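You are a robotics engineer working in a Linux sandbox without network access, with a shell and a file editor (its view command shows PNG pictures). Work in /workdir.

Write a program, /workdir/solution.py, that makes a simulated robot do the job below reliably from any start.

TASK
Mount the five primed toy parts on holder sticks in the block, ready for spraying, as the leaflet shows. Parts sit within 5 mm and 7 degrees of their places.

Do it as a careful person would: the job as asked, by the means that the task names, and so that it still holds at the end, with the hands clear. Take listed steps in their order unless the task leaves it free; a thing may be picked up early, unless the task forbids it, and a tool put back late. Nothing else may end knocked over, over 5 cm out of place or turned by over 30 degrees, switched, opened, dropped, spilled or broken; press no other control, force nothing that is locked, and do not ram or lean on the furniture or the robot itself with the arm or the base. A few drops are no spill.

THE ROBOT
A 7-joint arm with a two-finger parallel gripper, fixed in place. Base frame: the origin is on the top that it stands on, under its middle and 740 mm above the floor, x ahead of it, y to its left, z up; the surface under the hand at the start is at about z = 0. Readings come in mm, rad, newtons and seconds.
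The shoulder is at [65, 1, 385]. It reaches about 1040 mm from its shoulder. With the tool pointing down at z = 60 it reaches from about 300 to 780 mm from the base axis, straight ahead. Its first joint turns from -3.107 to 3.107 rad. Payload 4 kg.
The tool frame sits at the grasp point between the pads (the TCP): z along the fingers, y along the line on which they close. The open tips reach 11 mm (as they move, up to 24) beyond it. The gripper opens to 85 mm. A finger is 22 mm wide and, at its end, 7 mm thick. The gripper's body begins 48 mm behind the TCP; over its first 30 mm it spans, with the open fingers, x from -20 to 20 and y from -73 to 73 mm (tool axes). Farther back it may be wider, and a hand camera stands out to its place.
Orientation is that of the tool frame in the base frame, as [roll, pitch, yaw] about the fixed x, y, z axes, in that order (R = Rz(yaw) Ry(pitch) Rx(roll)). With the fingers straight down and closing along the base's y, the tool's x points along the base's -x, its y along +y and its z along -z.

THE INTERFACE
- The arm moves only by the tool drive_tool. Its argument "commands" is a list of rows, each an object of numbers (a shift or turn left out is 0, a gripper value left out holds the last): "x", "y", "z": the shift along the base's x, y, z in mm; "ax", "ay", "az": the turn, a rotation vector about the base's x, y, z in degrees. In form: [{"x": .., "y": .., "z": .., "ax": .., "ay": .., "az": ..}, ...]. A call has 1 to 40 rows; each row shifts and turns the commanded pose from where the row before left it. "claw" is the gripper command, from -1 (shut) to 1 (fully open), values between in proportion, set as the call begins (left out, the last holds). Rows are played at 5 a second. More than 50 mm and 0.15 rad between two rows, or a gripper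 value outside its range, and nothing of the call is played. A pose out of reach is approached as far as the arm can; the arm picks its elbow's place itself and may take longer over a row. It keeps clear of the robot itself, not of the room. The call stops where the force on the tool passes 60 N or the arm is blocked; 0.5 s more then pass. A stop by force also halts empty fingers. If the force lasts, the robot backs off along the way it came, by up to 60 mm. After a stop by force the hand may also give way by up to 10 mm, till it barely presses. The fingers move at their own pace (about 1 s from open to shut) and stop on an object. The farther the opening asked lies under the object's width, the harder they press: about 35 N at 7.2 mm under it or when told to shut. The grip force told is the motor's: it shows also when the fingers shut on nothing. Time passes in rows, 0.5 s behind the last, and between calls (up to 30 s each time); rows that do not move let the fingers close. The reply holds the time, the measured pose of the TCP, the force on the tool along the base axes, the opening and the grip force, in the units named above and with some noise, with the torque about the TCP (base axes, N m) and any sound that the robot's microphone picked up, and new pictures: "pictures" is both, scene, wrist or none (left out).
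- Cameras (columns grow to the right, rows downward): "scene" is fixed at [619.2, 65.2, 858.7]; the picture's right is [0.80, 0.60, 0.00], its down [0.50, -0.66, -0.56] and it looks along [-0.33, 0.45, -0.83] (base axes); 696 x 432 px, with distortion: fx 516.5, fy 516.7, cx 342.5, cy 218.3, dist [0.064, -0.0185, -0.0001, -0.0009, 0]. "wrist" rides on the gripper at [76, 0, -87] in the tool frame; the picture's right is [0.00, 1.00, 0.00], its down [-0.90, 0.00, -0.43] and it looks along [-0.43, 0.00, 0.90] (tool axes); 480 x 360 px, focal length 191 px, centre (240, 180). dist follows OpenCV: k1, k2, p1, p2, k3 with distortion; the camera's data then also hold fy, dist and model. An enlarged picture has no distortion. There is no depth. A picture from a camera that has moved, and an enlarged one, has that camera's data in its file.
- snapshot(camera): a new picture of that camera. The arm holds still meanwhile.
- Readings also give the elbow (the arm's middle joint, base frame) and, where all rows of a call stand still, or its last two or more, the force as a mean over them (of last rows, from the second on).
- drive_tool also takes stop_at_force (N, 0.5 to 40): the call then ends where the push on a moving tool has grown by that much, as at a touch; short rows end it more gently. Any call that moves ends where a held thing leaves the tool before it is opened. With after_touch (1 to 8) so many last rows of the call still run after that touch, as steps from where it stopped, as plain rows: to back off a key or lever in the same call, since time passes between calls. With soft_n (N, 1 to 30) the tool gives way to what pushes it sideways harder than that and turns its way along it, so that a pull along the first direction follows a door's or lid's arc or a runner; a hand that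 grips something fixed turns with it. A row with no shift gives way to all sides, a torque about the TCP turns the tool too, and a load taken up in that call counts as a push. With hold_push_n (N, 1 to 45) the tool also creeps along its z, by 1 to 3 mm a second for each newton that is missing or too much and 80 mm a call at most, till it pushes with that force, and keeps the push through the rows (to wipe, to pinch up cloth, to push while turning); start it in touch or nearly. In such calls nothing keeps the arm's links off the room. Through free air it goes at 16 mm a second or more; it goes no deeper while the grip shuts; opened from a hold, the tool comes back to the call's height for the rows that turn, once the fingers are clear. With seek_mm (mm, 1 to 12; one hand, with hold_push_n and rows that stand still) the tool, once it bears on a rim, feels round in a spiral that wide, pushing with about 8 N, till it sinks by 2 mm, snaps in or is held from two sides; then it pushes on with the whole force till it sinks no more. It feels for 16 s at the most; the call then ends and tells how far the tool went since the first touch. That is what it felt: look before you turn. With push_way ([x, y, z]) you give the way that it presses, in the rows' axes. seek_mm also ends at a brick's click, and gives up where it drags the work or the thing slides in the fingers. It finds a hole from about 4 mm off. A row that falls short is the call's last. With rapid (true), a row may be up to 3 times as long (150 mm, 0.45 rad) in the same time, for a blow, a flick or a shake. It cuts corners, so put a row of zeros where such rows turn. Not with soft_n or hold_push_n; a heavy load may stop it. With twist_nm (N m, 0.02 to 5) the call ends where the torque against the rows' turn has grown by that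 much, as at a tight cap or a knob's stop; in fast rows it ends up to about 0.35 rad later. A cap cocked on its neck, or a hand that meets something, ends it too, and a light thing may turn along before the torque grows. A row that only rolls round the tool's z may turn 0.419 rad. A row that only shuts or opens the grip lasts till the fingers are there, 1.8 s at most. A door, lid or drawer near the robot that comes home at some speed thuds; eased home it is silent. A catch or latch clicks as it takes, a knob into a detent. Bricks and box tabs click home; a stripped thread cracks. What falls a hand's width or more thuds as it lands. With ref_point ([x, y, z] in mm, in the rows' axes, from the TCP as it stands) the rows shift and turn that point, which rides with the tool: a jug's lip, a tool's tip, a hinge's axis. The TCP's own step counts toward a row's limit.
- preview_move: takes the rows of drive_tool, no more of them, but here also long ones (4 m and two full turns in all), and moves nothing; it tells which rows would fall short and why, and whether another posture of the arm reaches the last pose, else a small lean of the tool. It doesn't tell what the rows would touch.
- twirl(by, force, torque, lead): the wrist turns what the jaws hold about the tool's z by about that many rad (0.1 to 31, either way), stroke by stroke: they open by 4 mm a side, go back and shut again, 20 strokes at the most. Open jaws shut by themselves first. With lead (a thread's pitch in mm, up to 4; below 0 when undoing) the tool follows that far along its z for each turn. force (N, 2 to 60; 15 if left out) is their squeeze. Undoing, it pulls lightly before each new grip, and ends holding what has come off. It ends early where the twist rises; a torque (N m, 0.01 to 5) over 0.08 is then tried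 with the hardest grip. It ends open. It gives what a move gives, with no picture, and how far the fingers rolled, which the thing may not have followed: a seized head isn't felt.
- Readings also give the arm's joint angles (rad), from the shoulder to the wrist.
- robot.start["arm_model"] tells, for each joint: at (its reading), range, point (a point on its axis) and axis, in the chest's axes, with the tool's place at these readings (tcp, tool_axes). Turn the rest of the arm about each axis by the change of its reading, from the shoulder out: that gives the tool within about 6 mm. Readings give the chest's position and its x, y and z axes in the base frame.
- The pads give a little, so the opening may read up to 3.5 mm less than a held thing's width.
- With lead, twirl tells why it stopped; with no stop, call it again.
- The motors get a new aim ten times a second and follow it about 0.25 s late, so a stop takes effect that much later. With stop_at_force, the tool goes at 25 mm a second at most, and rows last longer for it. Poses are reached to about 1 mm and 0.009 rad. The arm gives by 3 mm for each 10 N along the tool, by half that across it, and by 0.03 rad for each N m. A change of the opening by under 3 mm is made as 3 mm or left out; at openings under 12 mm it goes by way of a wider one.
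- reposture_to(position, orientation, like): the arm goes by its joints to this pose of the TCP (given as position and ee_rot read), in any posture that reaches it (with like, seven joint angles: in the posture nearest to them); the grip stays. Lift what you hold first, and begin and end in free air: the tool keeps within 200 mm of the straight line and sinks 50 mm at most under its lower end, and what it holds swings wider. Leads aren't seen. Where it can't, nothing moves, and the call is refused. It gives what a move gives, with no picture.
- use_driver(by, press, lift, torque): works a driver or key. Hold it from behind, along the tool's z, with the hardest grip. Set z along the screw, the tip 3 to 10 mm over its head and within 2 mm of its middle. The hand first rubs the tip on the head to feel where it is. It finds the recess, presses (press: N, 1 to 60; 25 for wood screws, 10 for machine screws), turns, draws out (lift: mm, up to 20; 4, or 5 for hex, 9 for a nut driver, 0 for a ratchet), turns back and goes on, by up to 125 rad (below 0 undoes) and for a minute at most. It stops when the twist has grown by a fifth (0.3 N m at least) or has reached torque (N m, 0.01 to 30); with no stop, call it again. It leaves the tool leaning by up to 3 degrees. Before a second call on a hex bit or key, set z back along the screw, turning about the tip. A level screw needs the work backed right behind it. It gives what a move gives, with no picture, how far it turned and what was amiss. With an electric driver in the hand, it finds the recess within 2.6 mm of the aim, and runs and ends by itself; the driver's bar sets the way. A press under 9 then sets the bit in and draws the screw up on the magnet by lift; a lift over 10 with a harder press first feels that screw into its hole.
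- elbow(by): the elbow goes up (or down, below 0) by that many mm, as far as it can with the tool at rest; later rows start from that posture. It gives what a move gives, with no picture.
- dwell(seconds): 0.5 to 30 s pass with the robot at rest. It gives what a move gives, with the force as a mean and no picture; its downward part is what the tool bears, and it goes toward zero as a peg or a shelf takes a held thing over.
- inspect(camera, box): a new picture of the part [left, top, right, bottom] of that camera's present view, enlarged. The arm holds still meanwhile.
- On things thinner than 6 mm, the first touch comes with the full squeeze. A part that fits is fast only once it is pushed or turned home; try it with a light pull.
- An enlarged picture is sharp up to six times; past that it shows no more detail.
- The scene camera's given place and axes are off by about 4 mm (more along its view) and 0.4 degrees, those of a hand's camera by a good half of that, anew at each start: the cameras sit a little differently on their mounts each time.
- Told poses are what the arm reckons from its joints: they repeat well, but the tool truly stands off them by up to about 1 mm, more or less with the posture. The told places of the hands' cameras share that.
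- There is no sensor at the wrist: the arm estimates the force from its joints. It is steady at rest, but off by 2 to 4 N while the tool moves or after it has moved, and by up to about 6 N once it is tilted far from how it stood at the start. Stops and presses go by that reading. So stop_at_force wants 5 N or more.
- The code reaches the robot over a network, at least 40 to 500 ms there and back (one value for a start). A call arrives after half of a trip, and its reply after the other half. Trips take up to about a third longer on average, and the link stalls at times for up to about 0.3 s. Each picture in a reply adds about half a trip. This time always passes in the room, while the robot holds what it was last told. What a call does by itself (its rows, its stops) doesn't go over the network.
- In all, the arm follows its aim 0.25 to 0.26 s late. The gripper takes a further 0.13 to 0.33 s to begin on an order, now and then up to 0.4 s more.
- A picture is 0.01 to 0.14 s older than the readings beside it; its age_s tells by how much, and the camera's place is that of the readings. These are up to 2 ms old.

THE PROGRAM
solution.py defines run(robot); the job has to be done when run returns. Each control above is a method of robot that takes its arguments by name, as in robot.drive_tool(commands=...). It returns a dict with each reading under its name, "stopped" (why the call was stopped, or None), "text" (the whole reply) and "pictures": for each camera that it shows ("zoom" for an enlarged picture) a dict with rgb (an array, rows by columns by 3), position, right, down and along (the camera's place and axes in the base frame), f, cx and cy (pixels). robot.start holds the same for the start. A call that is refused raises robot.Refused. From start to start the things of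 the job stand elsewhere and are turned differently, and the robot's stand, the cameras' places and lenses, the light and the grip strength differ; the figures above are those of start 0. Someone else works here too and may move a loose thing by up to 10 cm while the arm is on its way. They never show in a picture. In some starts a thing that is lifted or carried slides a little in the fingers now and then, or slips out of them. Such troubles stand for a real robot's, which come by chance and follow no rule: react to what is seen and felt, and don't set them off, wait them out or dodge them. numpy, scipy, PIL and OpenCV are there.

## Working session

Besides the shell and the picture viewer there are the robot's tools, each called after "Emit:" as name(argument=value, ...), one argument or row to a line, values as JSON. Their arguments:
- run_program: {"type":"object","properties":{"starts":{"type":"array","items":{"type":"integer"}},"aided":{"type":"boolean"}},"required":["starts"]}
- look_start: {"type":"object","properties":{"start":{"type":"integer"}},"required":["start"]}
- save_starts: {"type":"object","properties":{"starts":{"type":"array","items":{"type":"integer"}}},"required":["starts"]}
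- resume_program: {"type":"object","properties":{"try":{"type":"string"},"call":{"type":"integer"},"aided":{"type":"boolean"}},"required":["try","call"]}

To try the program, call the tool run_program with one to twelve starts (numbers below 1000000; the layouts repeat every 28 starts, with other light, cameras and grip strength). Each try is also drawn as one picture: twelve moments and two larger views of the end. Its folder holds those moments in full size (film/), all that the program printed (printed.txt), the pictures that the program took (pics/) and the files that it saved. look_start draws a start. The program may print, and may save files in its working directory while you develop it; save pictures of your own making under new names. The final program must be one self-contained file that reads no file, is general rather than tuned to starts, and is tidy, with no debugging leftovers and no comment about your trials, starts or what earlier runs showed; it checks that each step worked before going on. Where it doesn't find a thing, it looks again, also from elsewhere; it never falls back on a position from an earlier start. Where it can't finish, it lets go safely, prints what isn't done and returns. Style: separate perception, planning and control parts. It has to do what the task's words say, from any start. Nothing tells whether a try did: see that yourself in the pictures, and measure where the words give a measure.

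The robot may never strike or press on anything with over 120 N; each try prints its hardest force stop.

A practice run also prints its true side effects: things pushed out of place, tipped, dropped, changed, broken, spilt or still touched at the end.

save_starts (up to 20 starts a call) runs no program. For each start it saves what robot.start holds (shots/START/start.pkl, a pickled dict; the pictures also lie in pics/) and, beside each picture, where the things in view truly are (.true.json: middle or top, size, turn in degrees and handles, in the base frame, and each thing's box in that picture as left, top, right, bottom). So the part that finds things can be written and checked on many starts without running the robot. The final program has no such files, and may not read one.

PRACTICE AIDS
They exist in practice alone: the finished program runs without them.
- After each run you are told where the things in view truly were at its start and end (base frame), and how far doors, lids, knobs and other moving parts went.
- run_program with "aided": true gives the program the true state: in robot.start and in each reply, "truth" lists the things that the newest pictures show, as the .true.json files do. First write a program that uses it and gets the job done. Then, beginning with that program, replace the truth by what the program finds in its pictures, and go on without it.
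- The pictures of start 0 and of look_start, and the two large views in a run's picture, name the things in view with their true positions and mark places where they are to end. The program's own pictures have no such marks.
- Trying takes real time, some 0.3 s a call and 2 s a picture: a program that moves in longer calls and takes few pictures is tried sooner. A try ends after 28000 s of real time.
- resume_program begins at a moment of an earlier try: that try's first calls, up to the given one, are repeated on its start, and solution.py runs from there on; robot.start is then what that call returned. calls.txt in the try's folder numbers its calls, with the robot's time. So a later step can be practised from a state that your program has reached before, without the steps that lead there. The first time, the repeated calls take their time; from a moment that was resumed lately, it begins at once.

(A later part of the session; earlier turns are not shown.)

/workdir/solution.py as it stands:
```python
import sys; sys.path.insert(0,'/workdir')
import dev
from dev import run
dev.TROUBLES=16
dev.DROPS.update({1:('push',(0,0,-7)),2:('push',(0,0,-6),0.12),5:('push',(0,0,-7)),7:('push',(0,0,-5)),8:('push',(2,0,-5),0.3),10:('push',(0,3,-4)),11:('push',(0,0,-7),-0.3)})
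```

```bash
cd /workdir; grep -nE "PRINT|INJECT|caught|book |push |stopped|  stock|fetch|mount " runs/044_start213/log.txt | cut -c1-330 | head -120
```

```text
35:   96   stock ['short@[342.4 219.7  25. ]t90.0m0.42s4.0', 'short@[438.5 215.   25. ]t90.0m0.46s4.0', 'long @[388.9 179.6  25.1]t90.0m0.46s4.0', 'long @[484.7 174.4  25. ]t90.0m0.41s3.9', 'long @[292.5 184.   25. ]t90.0m0.40s3.8', 'head@[512. 455.  29.]t0.0m0.66s5.2', 'head@[489.  546.3  28.5]t0.0m0.67s5.0', 'head@[334.3 692.6
36:   99 fetch long @[388.9 179.6  25.1]t90.0m0.46s4.0 open 26.0 due True held [52.  0. 55.] [-0.82 -0.   -0.57]
43:  115 mount 2 
49:  134 INJECT DROP ('push', (0, 0, -7))
51:  139 PRINT Trouble: injected loss at the seat
65:  152     caught long @[346.3 476.7 103.6]t0.1m0.65s1.6 off [ 0.3 -0.   1.4] per view [[0.58, 0.83], [0.72, 0.81]] 2.5s o032_caught
66:  152   book long stick 2 True [ 0.3 -0.   1.4] 0.1
71:  153   stock ['short@[342.2 219.3  25. ]t90.0m0.44s4.0', 'short@[438.5 214.8  25. ]t90.0m0.44s4.0', 'long @[484.7 174.5  25.1]t90.0m0.46s4.0', 'long @[292.6 183.9  25. ]t90.0m0.42s2.9', 'head@[511.9 455.1  29.1]t1.1m0.68s4.1', 'head@[488.8 546.1  28.2]t0.5m0.65s4.0', 'head@[333.9 692.5  28.2]t0.5m0.68s3.2', 'body@[297.5 579.
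72:  155 fetch long @[484.7 174.5  25.1]t90.0m0.46s4.0 open 26.0 due True held [63.  0. 46.] [-0.91  0.   -0.42]
79:  171 mount 1 
85:  189 INJECT DROP ('push', (0, 0, -6), 0.12)
87:  197 PRINT Trouble: injected loss at the seat
93:  209   book long stick 2 True [-0.7 -0.2  1.4] 0.8
102:  214     caught long @[341.9 407.3 104. ]t0.4m0.60s1.6 off [-0.3 -0.2  1.6] per view [[0.48, 0.83], [0.71, 0.82]] 2.5s o050_caught
103:  214   book long stick 1 True [-0.3 -0.2  1.6] 0.4
107:  215   stock ['short@[342.4 219.9  25.1]t90.0m0.44s4.0', 'short@[438.5 214.9  25.1]t90.0m0.44s4.0', 'long @[292.5 184.   25. ]t90.0m0.44s3.8', 'head@[512.  455.2  29.3]t1.0m0.67s4.2', 'head@[489.1 546.4  28.9]t0.6m0.68s4.0', 'head@[334.3 692.6  28.9]t0.7m0.71s3.5', 'body@[297.7 579.8  29.4]t0.9m0.65s4.0', 'body@[271.9 524.8
108:  217 fetch long @[292.5 184.   25. ]t90.0m0.44s3.8 open 26.0 due True held [36.  0. 73.] [-0.57 -0.   -0.82]
115:  234 mount 0 
121:  255   push True foot-seat [0.1 0.4 0.2] F [-0.1, -1.4, 0.2]
125:  262   book long stick 0 True [-0.8  0.3  0.5] 0.2
126:  269 fetch short@[438.5 214.9  25.1]t90.0m0.44s4.0 open 26.0 due True held [35.  0. 38.] [-0.87 -0.   -0.5 ]
133:  288 mount 1 
139:  319   push True foot-seat [ 0.2 -0.2 -0. ] F [-0.4, -0.1, 1.2]
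143:  327   book short stick 1 True [-0.2 -0.   0.1] 0.1
144:  331 fetch short@[342.4 219.9  25.1]t90.0m0.44s4.0 open 26.0 due True held [28.  0. 38.] [-0.82 -0.   -0.57]
151:  349 mount 0 
152:  351    #211 reposture_to t383 [382.1, 203.4, 112.8] open 0.0 F [0.0, -0.9, -0.1] the held thing left the tool; the commanded pose is now the measured o heard: thud stopped: the held thing left the tool; the commanded pose is now the measured one
153:  351 PRINT Trouble: the short stick has left the fingers
159:  360   book long stick 2 True [ 0.1 -0.3  1.3] 0.0
161:  360   book long stick 1 True [-0.2  0.   1.2] 0.3
163:  360   book long stick 0 True [-0.3 -0.3  1.1] 0.4
165:  360   book short stick 1 True [ 0.3 -0.3  1.1] 0.4
171:  365     caught short@[385.2 371.5  64. ]t3.6m0.04s1.7 off [ 1.1  1.3 -0.4] per view [[0.05, 1.0], [0.03, 0.72]] 2.1s o080_caught
174:  367   stock ['head@[512.  455.2  29.4]t1.3m0.68s4.2', 'head@[489.  546.4  29. ]t0.8m0.65s4.0', 'head@[334.2 692.6  29. ]t0.8m0.70s3.5', 'body@[297.7 579.8  29.4]t1.1m0.65s4.0', 'body@[271.9 524.9  29.3]t0.5m0.58s4.0', 'short@[379.2 242.6  20.3]t85.4m0.45s3.9'] [('long ', 2), ('long ', 1), ('long ', 0), ('short', 1)] o081_f
175:  368 fetch short@[379.2 242.6  20.3]t85.4m0.45s3.9 open 26.0 due True held [33.  0. 49.] [-0.82  0.   -0.57]
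182:  388 mount 0 
188:  413   push True foot-seat [-0.2  0.2 -0.3] F [-0.2, 0.3, 2.2]
192:  420   book short stick 0 True [-1.1  0.3 -0. ] 0.2
193:  421 fetch body@[297.7 579.8  29.4]t1.1m0.65s4.0 open 53.875 due True held [ 3.  0. 27.] [-0.19  0.   -0.98]
200:  440 mount 1 
206:  455 INJECT DROP ('push', (0, 0, -5))
208:  458 PRINT Trouble: injected loss at the seat
214:  467   book long stick 2 True [ 0.2 -0.2  1.3] 0.2
216:  468   book long stick 1 True [-0.2 -0.   1. ] 0.4
218:  468   book long stick 0 True [-0.2 -0.3  1. ] 0.2
221:  468   book short stick 0 True [ 0.  -0.3  1.2] 0.3
226:  472     caught short@[387.6 440.8  63.6]t5.6m0.20s1.5 off [-0.3  0.9 -0.6] per view [[0.3, 0.73], [0.11, 0.74]] 2.0s o107_caught
231:  502   stock ['head@[511.9 455.   29.2]t1.2m0.66s4.2', 'head@[488.9 546.1  28.4]t0.7m0.65s4.0', 'head@[334.  692.5  28.3]t0.9m0.74s3.2', 'body@[271.7 524.7  29. ]t0.3m0.59s4.0'] [('long ', 2), ('long ', 1), ('long ', 0), ('short', 0)] o111_found
235:  509   book long stick 2 True [-0.  -0.2  0.7] 0.1
237:  509   book long stick 1 True [-0.4 -0.1  0.5] 0.0
239:  509   book long stick 0 True [-0.3 -0.1  0.4] 0.2
242:  509   book short stick 0 True [-0.2 -0.3  0.2] 0.1
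247:  513     caught short@[387.  448.3  86.4]t13.6m0.14s1.6 off [-0.9  8.6 22.2] per view [[0.11, 0.6], [0.16, 1.0]] 2.3s o122_caught
261:  621   stock ['head@[511.8 454.6  28.3]t0.8m0.58s4.5', 'head@[488.9 546.   28. ]t1.0m0.71s5.0', 'head@[333.8 692.3  28. ]t0.7m0.63s3.0', 'body@[271.8 524.4  29.7]t1.1m0.57s4.8', 'body@[368.4 415.2  69.2]t0.0m0.28s6.0'] [('long ', 2), ('long ', 1), ('long ', 0), ('short', 0)] o127_found
265:  632   book long stick 2 True [ 0.1 -0.4  1. ] 0.2
267:  633   book long stick 1 True [-0.4 -0.3  0.9] 0.2
269:  633   book long stick 0 True [-0.3 -0.3  0.9] 0.2
272:  633   book short stick 0 True [-0.1 -0.4  0.8] 0.1
278:  638     caught short@[383.7 441.6  86. ]t8.2m0.12s1.8 off [-4.2  1.6 21.8] per view [[0.1, 0.78], [0.14, 1.0]] 2.8s o139_caught
280:  656   stock ['head@[511.8 454.8  28.7]t0.7m0.61s4.0', 'head@[488.9 546.3  28.6]t0.9m0.64s4.0', 'head@[334.2 692.7  29.1]t0.7m0.71s2.8', 'body@[272.  525.   29.5]t0.6m0.68s4.0', 'body@[369.6 415.7  71. ]t1.0m0.28s4.9'] [('long ', 2), ('long ', 1), ('long ', 0), ('short', 0)] o141_found
284:  668   book long stick 2 True [-0.1 -0.4  0.8] 0.1
286:  668   book long stick 1 True [-0.6 -0.3  0.7] 0.0
288:  668   book long stick 0 True [-0.4 -0.3  0.7] 0.1
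291:  668   book short stick 0 True [-0.1 -0.2  0.5] 0.3
297:  674     caught short@[385.4 444.8  82.2]t12.3m0.14s1.7 off [-2.5  5.  18. ] per view [[0.11, 0.88], [0.18, 0.86]] 3.1s o153_caught
299:  693   stock ['head@[511.9 454.8  28.7]t0.8m0.54s4.0', 'head@[488.8 546.1  28.1]t0.8m0.67s4.0', 'head@[334.  692.4  28.4]t0.6m0.67s3.0', 'body@[272.2 524.7  29.2]t0.5m0.62s4.0', 'body@[369.2 415.9  71.3]t1.2m0.33s4.2'] [('long ', 2), ('long ', 1), ('long ', 0), ('short', 0)] o155_found
300:  693 PRINT Not all things are in sight.
301:  694 fetch body@[272.2 524.7  29.2]t0.5m0.62s4.0 open 53.875 due True held [ 0.  0. 26.] [-0.01 -0.   -1.  ]
308:  715 mount 0 
314:  734 INJECT DROP ('push', (2, 0, -5), 0.3)
316:  743 PRINT Trouble: injected loss at the seat
322:  752   book long stick 2 True [ 0.2 -0.4  1.4] 0.1
324:  752   book long stick 1 True [-0.2 -0.3  1.3] 0.1
326:  752   book long stick 0 True [-0.1 -0.2  1.2] 0.0
333:  757     caught short@[387.4 441.4  63.7]t4.4m0.22s1.5 off [-0.5  1.2 -0.7] per view [[0.31, 0.75], [0.12, 0.74]] 2.7s o173_caught
334:  762     caught short@[382.2 376.8  82.2]t11.8m0.14s1.8 off [-1.8  6.5 17.8] per view [[0.13, 0.88], [0.15, 0.88]] 2.6s o174_caught
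342:  838   stock ['head@[511.9 455.2  29.3]t1.2m0.63s4.2', 'head@[488.9 546.4  28.8]t0.8m0.65s4.0', 'head@[334.2 692.6  28.7]t0.7m0.69s3.5'] [('long ', 2), ('long ', 1), ('long ', 0)] o178_found
346:  844   book long stick 2 True [ 0.2 -0.4  0.8] 0.2
348:  844   book long stick 1 True [-0.3 -0.2  0.7] 0.2
350:  844   book long stick 0 True [-0.2 -0.3  0.4] 0.1
356:  850     caught short@[392.1 443.8  77.8]t11.3m0.14s1.7 off [ 4.3  3.7 13.4] per view [[0.11, 0.85], [0.17, 0.85]] 2.9s o188_caught
357:  855     caught short@[391.2 369.6  85.4]t13.4m0.16s2.0 off [ 7.2 -0.6 21.1] per view [[0.12, 0.99], [0.19, 0.97]] 3.5s o189_caught
374: 1017   stock ['head@[511.9 455.   28.4]t1.0m0.59s5.0', 'head@[488.9 546.2  28.1]t0.7m0.66s5.0', 'head@[333.9 692.3  27.9]t0.7m0.69s3.0', 'body@[368.9 415.4  69.4]t0.0m0.29s5.9', 'body@[592.2   0.5  16. ]t99.7m0.27s2.4'] [('long ', 2), ('long ', 1), ('long ', 0)] o197_found
378: 1032   book long stick 2 True [-0.1 -0.7  1.1] 0.3
380: 1033   book long stick 1 True [-0.5 -0.6  1. ] 0.3
382: 1033   book long stick 0 True [-0.4 -0.5  0.9] 0.2
390: 1039     caught short@[393.4 434.8  80.1]t9.3m0.12s1.6 off [ 5.5 -5.4 15.7] per view [[0.14, 0.73], [0.09, 0.88]] 3.2s o209_caught
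391: 1045     caught short@[379.3 372.9  77.2]t11.9m0.15s1.7 off [-4.8  2.6 12.8] per view [[0.17, 0.85], [0.12, 0.84]] 3.1s o210_caught
393: 1064   stock ['head@[512.  455.2  29.5]t1.1m0.56s4.0', 'head@[489.1 546.6  29.4]t1.0m0.61s4.0', 'head@[334.4 692.7  29.4]t0.8m0.64s3.3', 'body@[370.2 415.9  71. ]t1.3m0.29s4.9', 'body@[592.3   0.6  16.2]t99.6m0.25s1.9'] [('long ', 2), ('long ', 1), ('long ', 0)] o212_found
397: 1082   book long stick 2 True [ 0.1 -0.4  0.7] 0.4
399: 1082   book long stick 1 True [-0.4 -0.3  0.6] 0.1
401: 1082   book long stick 0 True [-0.3 -0.4  0.5] 0.0
409: 1088     caught short@[385.5 445.4  81.7]t11.6m0.13s1.8 off [-2.4  5.3 17.3] per view [[0.11, 0.88], [0.15, 0.89]] 3.0s o224_caught
410: 1094     caught short@[381.4 376.2  85.2]t13.5m0.14s1.9 off [-2.6  6.1 20.8] per view [[0.13, 0.96], [0.14, 0.95]] 3.0s o225_caught
412: 1113   stock ['head@[511.9 454.9  29. ]t1.1m0.57s4.0', 'head@[488.9 546.1  28.3]t0.7m0.65s4.0', 'head@[334.1 692.4  28.5]t0.7m0.68s3.0', 'body@[369.5 416.7  71.6]t0.5m0.30s4.3', 'body@[592.3   0.6  16.2]t99.5m0.23s2.0'] [('long ', 2), ('long ', 1), ('long ', 0)] o227_found
413: 1113 PRINT Not all things are in sight.
414: 1115 fetch head@[511.9 454.9  29. ]t1.1m0.57s4.0 open 58.0 due True held [ 3.  0. 26.] [-0.17 -0.02 -0.99]
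418: 1126 PRINT Trouble: a body isn't where it was
424: 1134   book long stick 2 True [ 0.1 -0.3  1. ] 0.2
426: 1134   book long stick 1 True [-0.3 -0.1  0.7] 0.5
428: 1134   book long stick 0 True [-0.3 -0.3  0.8] 0.1
436: 1140     caught short@[386.9 440.7  63.6]t5.3m0.19s1.5 off [-1.   0.8 -0.8] per view [[0.3, 0.77], [0.08, 0.75]] 2.7s o240_caught
437: 1145     caught short@[381.6 365.2  63.4]t4.4m0.16s1.5 off [-2.6 -4.8 -1. ] per view [[0.26, 0.77], [0.05, 0.77]] 2.6s o241_caught
443: 1196   stock ['head@[512.  455.   29.1]t1.1m0.67s4.3', 'head@[488.9 546.1  28.3]t0.8m0.64s4.0', 'head@[334.  692.5  28.2]t0.7m0.72s3.2'] [('long ', 2), ('long ', 1), ('long ', 0)] o246_found
447: 1205   book long stick 2 True [-0.  -0.1  0.9] 0.0
449: 1205   book long stick 1 True [-0.4 -0.   0.7] 0.0
451: 1205   book long stick 0 True [-0.3  0.   0.6] 0.2
457: 1211     caught short@[387.  448.3  86.4]t13.9m0.14s1.6 off [-0.9  8.6 22. ] per view [[0.1, 0.62], [0.17, 1.0]] 3.3s o256_caught
458: 1217     caught short@[389.  364.   75.8]t9.1m0.11s1.6 off [ 4.9 -5.9 11.4] per view [[0.12, 0.73], [0.09, 0.83]] 3.1s o257_caught
472: 1340   stock ['head@[511.9 454.7  28.6]t0.9m0.58s4.4', 'head@[489.  546.   28.3]t0.9m0.69s5.0', 'head@[333.9 692.3  28.3]t0.7m0.59s3.0', 'body@[368.8 415.2  69.2]t0.0m0.30s6.0', 'body@[365.6 345.5  68.9]t0.0m0.23s4.9'] [('long ', 2), ('long ', 1), ('long ', 0)] o263_found
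473: 1340 PRINT Not all things are in sight.
474: 1341 fetch head@[489.  546.   28.3]t0.9m0.69s5.0 open 58.0 due True held [ 3.  0. 27.] [-0.18 -0.01 -0.98]
481: 1365 mount 2 
487: 1383 INJECT DROP ('push', (0, 3, -4))
489: 1387 PRINT Trouble: injected loss at the seat
496: 1394   book long stick 1 True [-0.2 -0.1  1. ] 0.3
498: 1394   book long stick 0 True [-0.1 -0.3  1.2] 0.3
505: 1399     caught long @[355.7 473.5 121.3]t9.1m0.14s1.8 off [ 9.7 -3.8 18.9] per view [[0.12, 0.85], [0.16, 0.92]] 2.5s o281_caught
506: 1404     caught short@[388.2 441.1  63.7]t5.1m0.21s1.5 off [ 0.3  1.1 -0.7] per view [[0.3, 0.8], [0.12, 0.74]] 2.1s o282_caught
507: 1408     caught short@[382.6 376.8  82.3]t12.7m0.13s1.7 off [-1.5  6.7 17.9] per view [[0.13, 0.85], [0.13, 0.9]] 2.1s o283_caught
```

```bash
cd /workdir && grep -nE "PRINT|INJECT|caught|push |stopped|  stock|fetch|mount |NUDGE" runs/044_start203/log.txt | sed -E "s/'(head|long |short|body)@\[ *([-0-9.]+) +([-0-9.]+) +([-0-9.]+) *\]t([0-9.]+)m([0-9.]+)s[0-9.]+'/\1(\2,\3,\4,t\5,m\6)/g" | cut -c1-300 | awk 'NR<=75'
```

```text
36:   85   stock [long (336.8,92.7,25.1,t90.0,m0.41), short(384.5,131.2,25.,t90.0,m0.43), short(480.7,132.4,25.,t90.0,m0.44), long (433.1,93.8,25.2,t90.0,m0.47), long (529.1,94.8,25.2,t90.0,m0.51), head(357.1,411.4,27.8,t0.0,m0.63), head(537.5,417.4,28.,t0.0,m0.62), body(551.6,329.4,29.4,t0.0,m0.71)
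37:   87 fetch long @[529.1  94.8  25.2]t90.0m0.51s3.8 open 26.0 due True held [57.  0. 58.] [-0.82  0.   -0.57]
44:  104 mount 2 
50:  118 INJECT DROP ('push', (0, 0, -7))
52:  122 PRINT Trouble: injected loss at the seat
66:  133     caught long @[469.  258.  102.8]t0.9m0.59s1.6 off [0.  0.2 0.8] per view [[0.55, 0.77], [0.63, 0.83]] 2.4s o033_caught
72:  133   stock [long (336.9,92.6,25.1,t90.0,m0.40), short(384.7,131.2,25.2,t90.0,m0.43), short(480.7,132.3,25.,t90.0,m0.44), long (433.1,93.7,25.2,t90.0,m0.44), head(357.5,411.,28.1,t0.2,m0.60), head(537.7,417.1,28.3,t1.0,m0.59), body(551.6,329.1,29.6,t0.5,m0.68), body(337.3,585.2,28.8,t0.2,m0.66)
73:  135 fetch long @[433.1  93.7  25.2]t90.0m0.44s4.0 open 26.0 due True held [57.  0. 58.] [-0.82 -0.   -0.57]
80:  152 mount 1 
87:  173 INJECT DROP ('push', (0, 0, -6), 0.12)
89:  179 PRINT Trouble: injected loss at the seat
104:  190     caught long @[401.3 267.3 102.8]t2.3m0.57s1.6 off [ 1.4 -2.2  0.7] per view [[0.46, 0.79], [0.67, 0.81]] 2.4s o051_caught
109:  191   stock [long (336.9,92.7,25.2,t90.0,m0.43), short(384.5,131.3,25.1,t90.0,m0.42), short(480.6,132.3,25.,t90.0,m0.46), head(357.4,411.1,28.,t0.5,m0.62), head(537.6,417.3,28.,t1.4,m0.61), body(551.5,329.1,29.5,t0.5,m0.69), body(337.1,585.4,28.5,t0.3,m0.66), head(488.1,639.4,27.6,t0.5,m0.45)]
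110:  192 fetch long @[336.9  92.7  25.2]t90.0m0.43s4.0 open 26.0 due True held [48.  0. 60.] [-0.77 -0.   -0.64]
117:  211 mount 0 
123:  238   push True foot-seat [-0.1  0.8 -0.4] F [-1.1, 0.6, -1.0]
128:  257 fetch short@[384.5 131.3  25.1]t90.0m0.42s4.0 open 26.0 due True held [28.  0. 38.] [-0.82  0.   -0.57]
135:  278 mount 1 
141:  302   push True foot-seat [ 0.1 -0.4 -0.3] F [-1.3, -1.7, 1.1]
146:  314 fetch short@[480.6 132.3  25. ]t90.0m0.46s4.0 open 26.0 due True held [32.  0. 37.] [-0.87  0.   -0.5 ]
153:  333 mount 0 
159:  350 INJECT DROP ('push', (0, 0, -7))
161:  355 PRINT Trouble: injected loss at the seat
179:  367     caught short@[357.9 232.3  64.4]t0.3m0.56s1.5 off [-0.1  0.   0.7] per view [[0.58, 0.77], [0.54, 0.77]] 2.2s o085_caught
181:  367   stock [head(357.4,411.2,28.,t0.3,m0.64), head(537.5,417.3,28.,t2.4,m0.64), body(551.5,329.3,29.5,t0.5,m0.69), body(337.2,585.3,28.7,t0.3,m0.64), head(488.,639.7,27.3,t0.5,m0.45)] [('long ', 2), ('long ', 1), ('long ', 0), ('short', 1), ('short', 0)] o086_found
182:  368 fetch body@[337.2 585.3  28.7]t0.3m0.64s3.7 open 53.875 due True held [-0. -0. 27.] [ 0.  0. -1.]
189:  384 mount 1 
195:  405   push True foot-seat [-0.2 -0.1  0. ] F [0.0, -0.5, -1.2]
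200:  412 fetch body@[551.5 329.3  29.5]t0.5m0.69s4.1 open 53.875 due True held [ 3.  0. 27.] [-0.18 -0.   -0.98]
207:  428 mount 0 
213:  446 INJECT DROP ('push', (0, 0, -5))
215:  450 PRINT Trouble: injected loss at the seat
232:  459     caught short@[365.6 235.3  84.9]t15.0m0.12s1.9 off [ 7.7  2.9 20.9] per view [[0.11, 1.0], [0.14, 0.93]] 2.2s o112_caught
237:  480   stock [head(357.5,411.2,28.1,t0.2,m0.62), head(537.5,417.4,27.9,t2.7,m0.64), head(488.1,639.7,27.5,t0.4,m0.45)] [('short', 1), ('body', 1), ('long ', 2), ('long ', 1), ('long ', 0)] o117_found
252:  491     caught short@[364.6 237.3  83.3]t10.3m0.13s1.7 off [ 6.5  5.3 19.3] per view [[0.1, 0.88], [0.17, 0.82]] 2.4s o127_caught
258:  533   stock [head(357.6,410.8,28.4,t0.4,m0.62), head(537.9,416.9,28.7,t3.1,m0.57), head(488.3,639.4,27.9,t0.0,m0.44), body(325.5,248.2,69.7,t0.0,m0.25)] [('short', 1), ('body', 1), ('long ', 2), ('long ', 1), ('long ', 0)] o133_found
274:  548     caught short@[363.1 237.9  79.5]t10.2m0.17s1.7 off [ 5.1  5.5 15.5] per view [[0.18, 0.85], [0.15, 0.82]] 2.3s o144_caught
277:  572   stock [head(356.2,412.3,26.5,t0.5,m0.63), head(537.3,417.9,27.5,t4.7,m0.70), head(488.5,639.7,28.3,t0.4,m0.46), body(357.9,233.1,108.3,t0.8,m0.70)] [('short', 1), ('body', 1), ('long ', 2), ('long ', 1), ('long ', 0)] o147_found
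294:  602   stock [head(357.7,410.8,28.5,t0.4,m0.60), head(537.9,416.9,28.7,t4.7,m0.58), head(488.4,639.5,28.1,t0.8,m0.42), body(358.8,232.5,109.8,t0.5,m0.73)] [('short', 1), ('body', 1), ('long ', 2), ('long ', 1), ('long ', 0)] o159_found
295:  602 PRINT Not all things are in sight.
296:  603 fetch head@[357.7 410.8  28.5]t0.4m0.60s4.0 open 58.0 due True held [ 3. -0. 27.] [-0.17  0.01 -0.99]
303:  625 mount 2 
309:  639 INJECT DROP ('push', (2, 0, -5), 0.3)
311:  646 PRINT Trouble: injected loss at the seat
327:  656     caught long @[475.  265.6 117.9]t9.4m0.12s1.8 off [ 6.1  7.7 15.5] per view [[0.08, 0.84], [0.15, 0.92]] 3.1s o176_caught
334:  700   stock [head(537.8,417.1,28.6,t6.5,m0.64), head(488.2,639.6,27.7,t0.3,m0.41), body(357.8,231.9,109.8,t0.9,m0.72), head(633.2,-83.2,22.,t114.4,m0.40)] [('short', 1), ('body', 1), ('long ', 1), ('long ', 0)] o183_found
349:  712     caught long @[467.6 260.   99.1]t3.0m0.33s1.6 off [-1.8  2.  -3.2] per view [[0.37, 0.79], [0.3, 0.79]] 3.6s o194_caught
357:  795   stock [head(537.9,417.2,28.7,t7.7,m0.60), head(488.5,639.3,28.4,t0.6,m0.45), body(357.9,231.9,109.8,t0.2,m0.69), head(411.6,294.,72.7,t65.0,m0.36)] [('short', 1), ('body', 1), ('long ', 1), ('long ', 0)] o202_found
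372:  815     caught long @[476.8 260.8 124.2]t7.2m0.16s2.0 off [ 7.9  2.7 21.8] per view [[0.19, 1.0], [0.12, 1.0]] 3.7s o213_caught
375:  866   stock [head(537.2,418.,27.3,t8.9,m0.72), head(488.6,639.6,28.4,t1.3,m0.47), body(357.8,231.9,109.6,t0.7,m0.70), head(411.,294.5,72.,t64.1,m0.31)] [('short', 1), ('body', 1), ('long ', 1), ('long ', 0)] o216_found
390:  885     caught long @[468.9 259.1 101.4]t2.2m0.31s1.5 off [-0.4  1.1 -0.9] per view [[0.31, 0.74], [0.32, 0.81]] 3.3s o227_caught
393:  936   stock [head(537.8,417.2,28.4,t9.8,m0.60), head(488.2,639.7,27.9,t1.2,m0.40), body(357.7,231.9,109.8,t0.2,m0.73), head(410.3,294.9,70.8,t64.4,m0.34)] [('short', 1), ('body', 1), ('long ', 1), ('long ', 0)] o230_found
394:  936 PRINT Not all things are in sight.
395:  937 fetch head@[537.8 417.2  28.4]t9.8m0.60s4.0 open 58.0 due True held [-3. -0. 25.] [ 0.17 -0.   -0.99]
402:  963 mount 1 
403:  968    #492 reposture_to t847 [435.6, 341.0, 190.0] open 15.5 F [-1.6, -0.6, -0.4] the held thing left the tool; the commanded pose is now the measured o heard: thud stopped: the held thing left the tool; the commanded pose is now the measured one
404:  968 PRINT Trouble: the head has left the fingers
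420:  982     caught long @[474.8 264.8 116.8]t8.8m0.09s1.8 off [ 5.6  6.7 14.5] per view [[0.08, 0.86], [0.11, 0.91]] 3.7s o243_caught
421:  986     caught head@[406.8 266.6 154.9]t36.0m0.08s2.0 off [ 6.6 -3.2  8.6] per view [[0.05, 1.0], [0.11, 1.0]] 2.0s o244_caught
429: 1051   stock [head(488.4,639.7,28.2,t0.9,m0.45), body(357.9,232.,109.7,t0.7,m0.72), head(435.,396.4,33.1,t133.0,m0.73), head(634.4,-83.5,20.9,t105.2,m0.44)] [('short', 1), ('body', 1), ('long ', 1), ('long ', 0)] o252_found
430: 1051 PRINT Not all things are in sight.
431: 1053 fetch head@[488.4 639.7  28.2]t0.9m0.45s3.0 open 58.0 due True held [ 5.  0. 28.] [-0.33 -0.01 -0.94]
438: 1075 mount 1 
444: 1097 INJECT DROP ('push', (0, 3, -4))
446: 1101 PRINT Trouble: injected loss at the seat
461: 1114     caught long @[475.  265.7 118.3]t8.9m0.10s1.8 off [ 5.9  7.6 16.1] per view [[0.1, 0.86], [0.11, 0.91]] 3.2s o269_caught
462: 1120     caught long @[409.  275.5 120.7]t8.7m0.14s1.7 off [ 9.   5.7 18.5] per view [[0.1, 0.82], [0.18, 0.92]] 3.3s o270_caught
471: 1186   stock [body(357.6,232.1,109.4,t0.9,m0.69), head(434.9,396.6,32.8,t132.8,m0.71), head(633.6,-81.3,21.3,t105.3,m0.40)] [('short', 1), ('body', 1), ('long ', 0)] o279_found
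484: 1202     caught long @[466.8 260.5  98.9]t2.2m0.34s1.6 off [-2.   2.5 -3.3] per view [[0.39, 0.78], [0.3, 0.79]] 3.8s o289_caught
485: 1209     caught long @[407.  276.4 117.5]t9.2m0.17s1.8 off [ 7.2  6.7 15.3] per view [[0.16, 0.9], [0.18, 0.89]] 3.6s o290_caught
495: 1339   stock [body(357.3,232.,109.6,t0.6,m0.67), head(434.9,396.2,33.1,t133.1,m0.68), head(633.6,-81.3,21.3,t105.3,m0.40), head(324.7,247.9,68.2,t67.8,m0.41)] [('short', 1), ('body', 1), ('long ', 0)] o300_found
509: 1360     caught long @[476.4 262.3 117.8]t8.2m0.11s1.8 off [ 7.2  4.2 15.6] per view [[0.13, 0.9], [0.1, 0.88]] 3.6s o311_caught
510: 1365     caught long @[407.8 275.8 117.2]t9.4m0.15s1.8 off [ 7.6  5.9 15. ] per view [[0.12, 0.91], [0.18, 0.88]] 2.8s o312_caught
513: 1404   stock [body(358.2,231.8,110.1,t0.6,m0.71), head(434.2,397.2,31.8,t133.2,m0.67), head(633.6,-81.3,21.3,t105.3,m0.40), head(324.7,247.9,67.9,t68.2,m0.49)] [('short', 1), ('body', 1), ('long ', 0)] o315_found
527: 1422     caught long @[468.3 259.4  99.1]t4.4m0.17s1.6 off [-0.9  1.3 -3.1] per view [[0.04, 0.8], [0.31, 0.79]] 2.8s o326_caught
```

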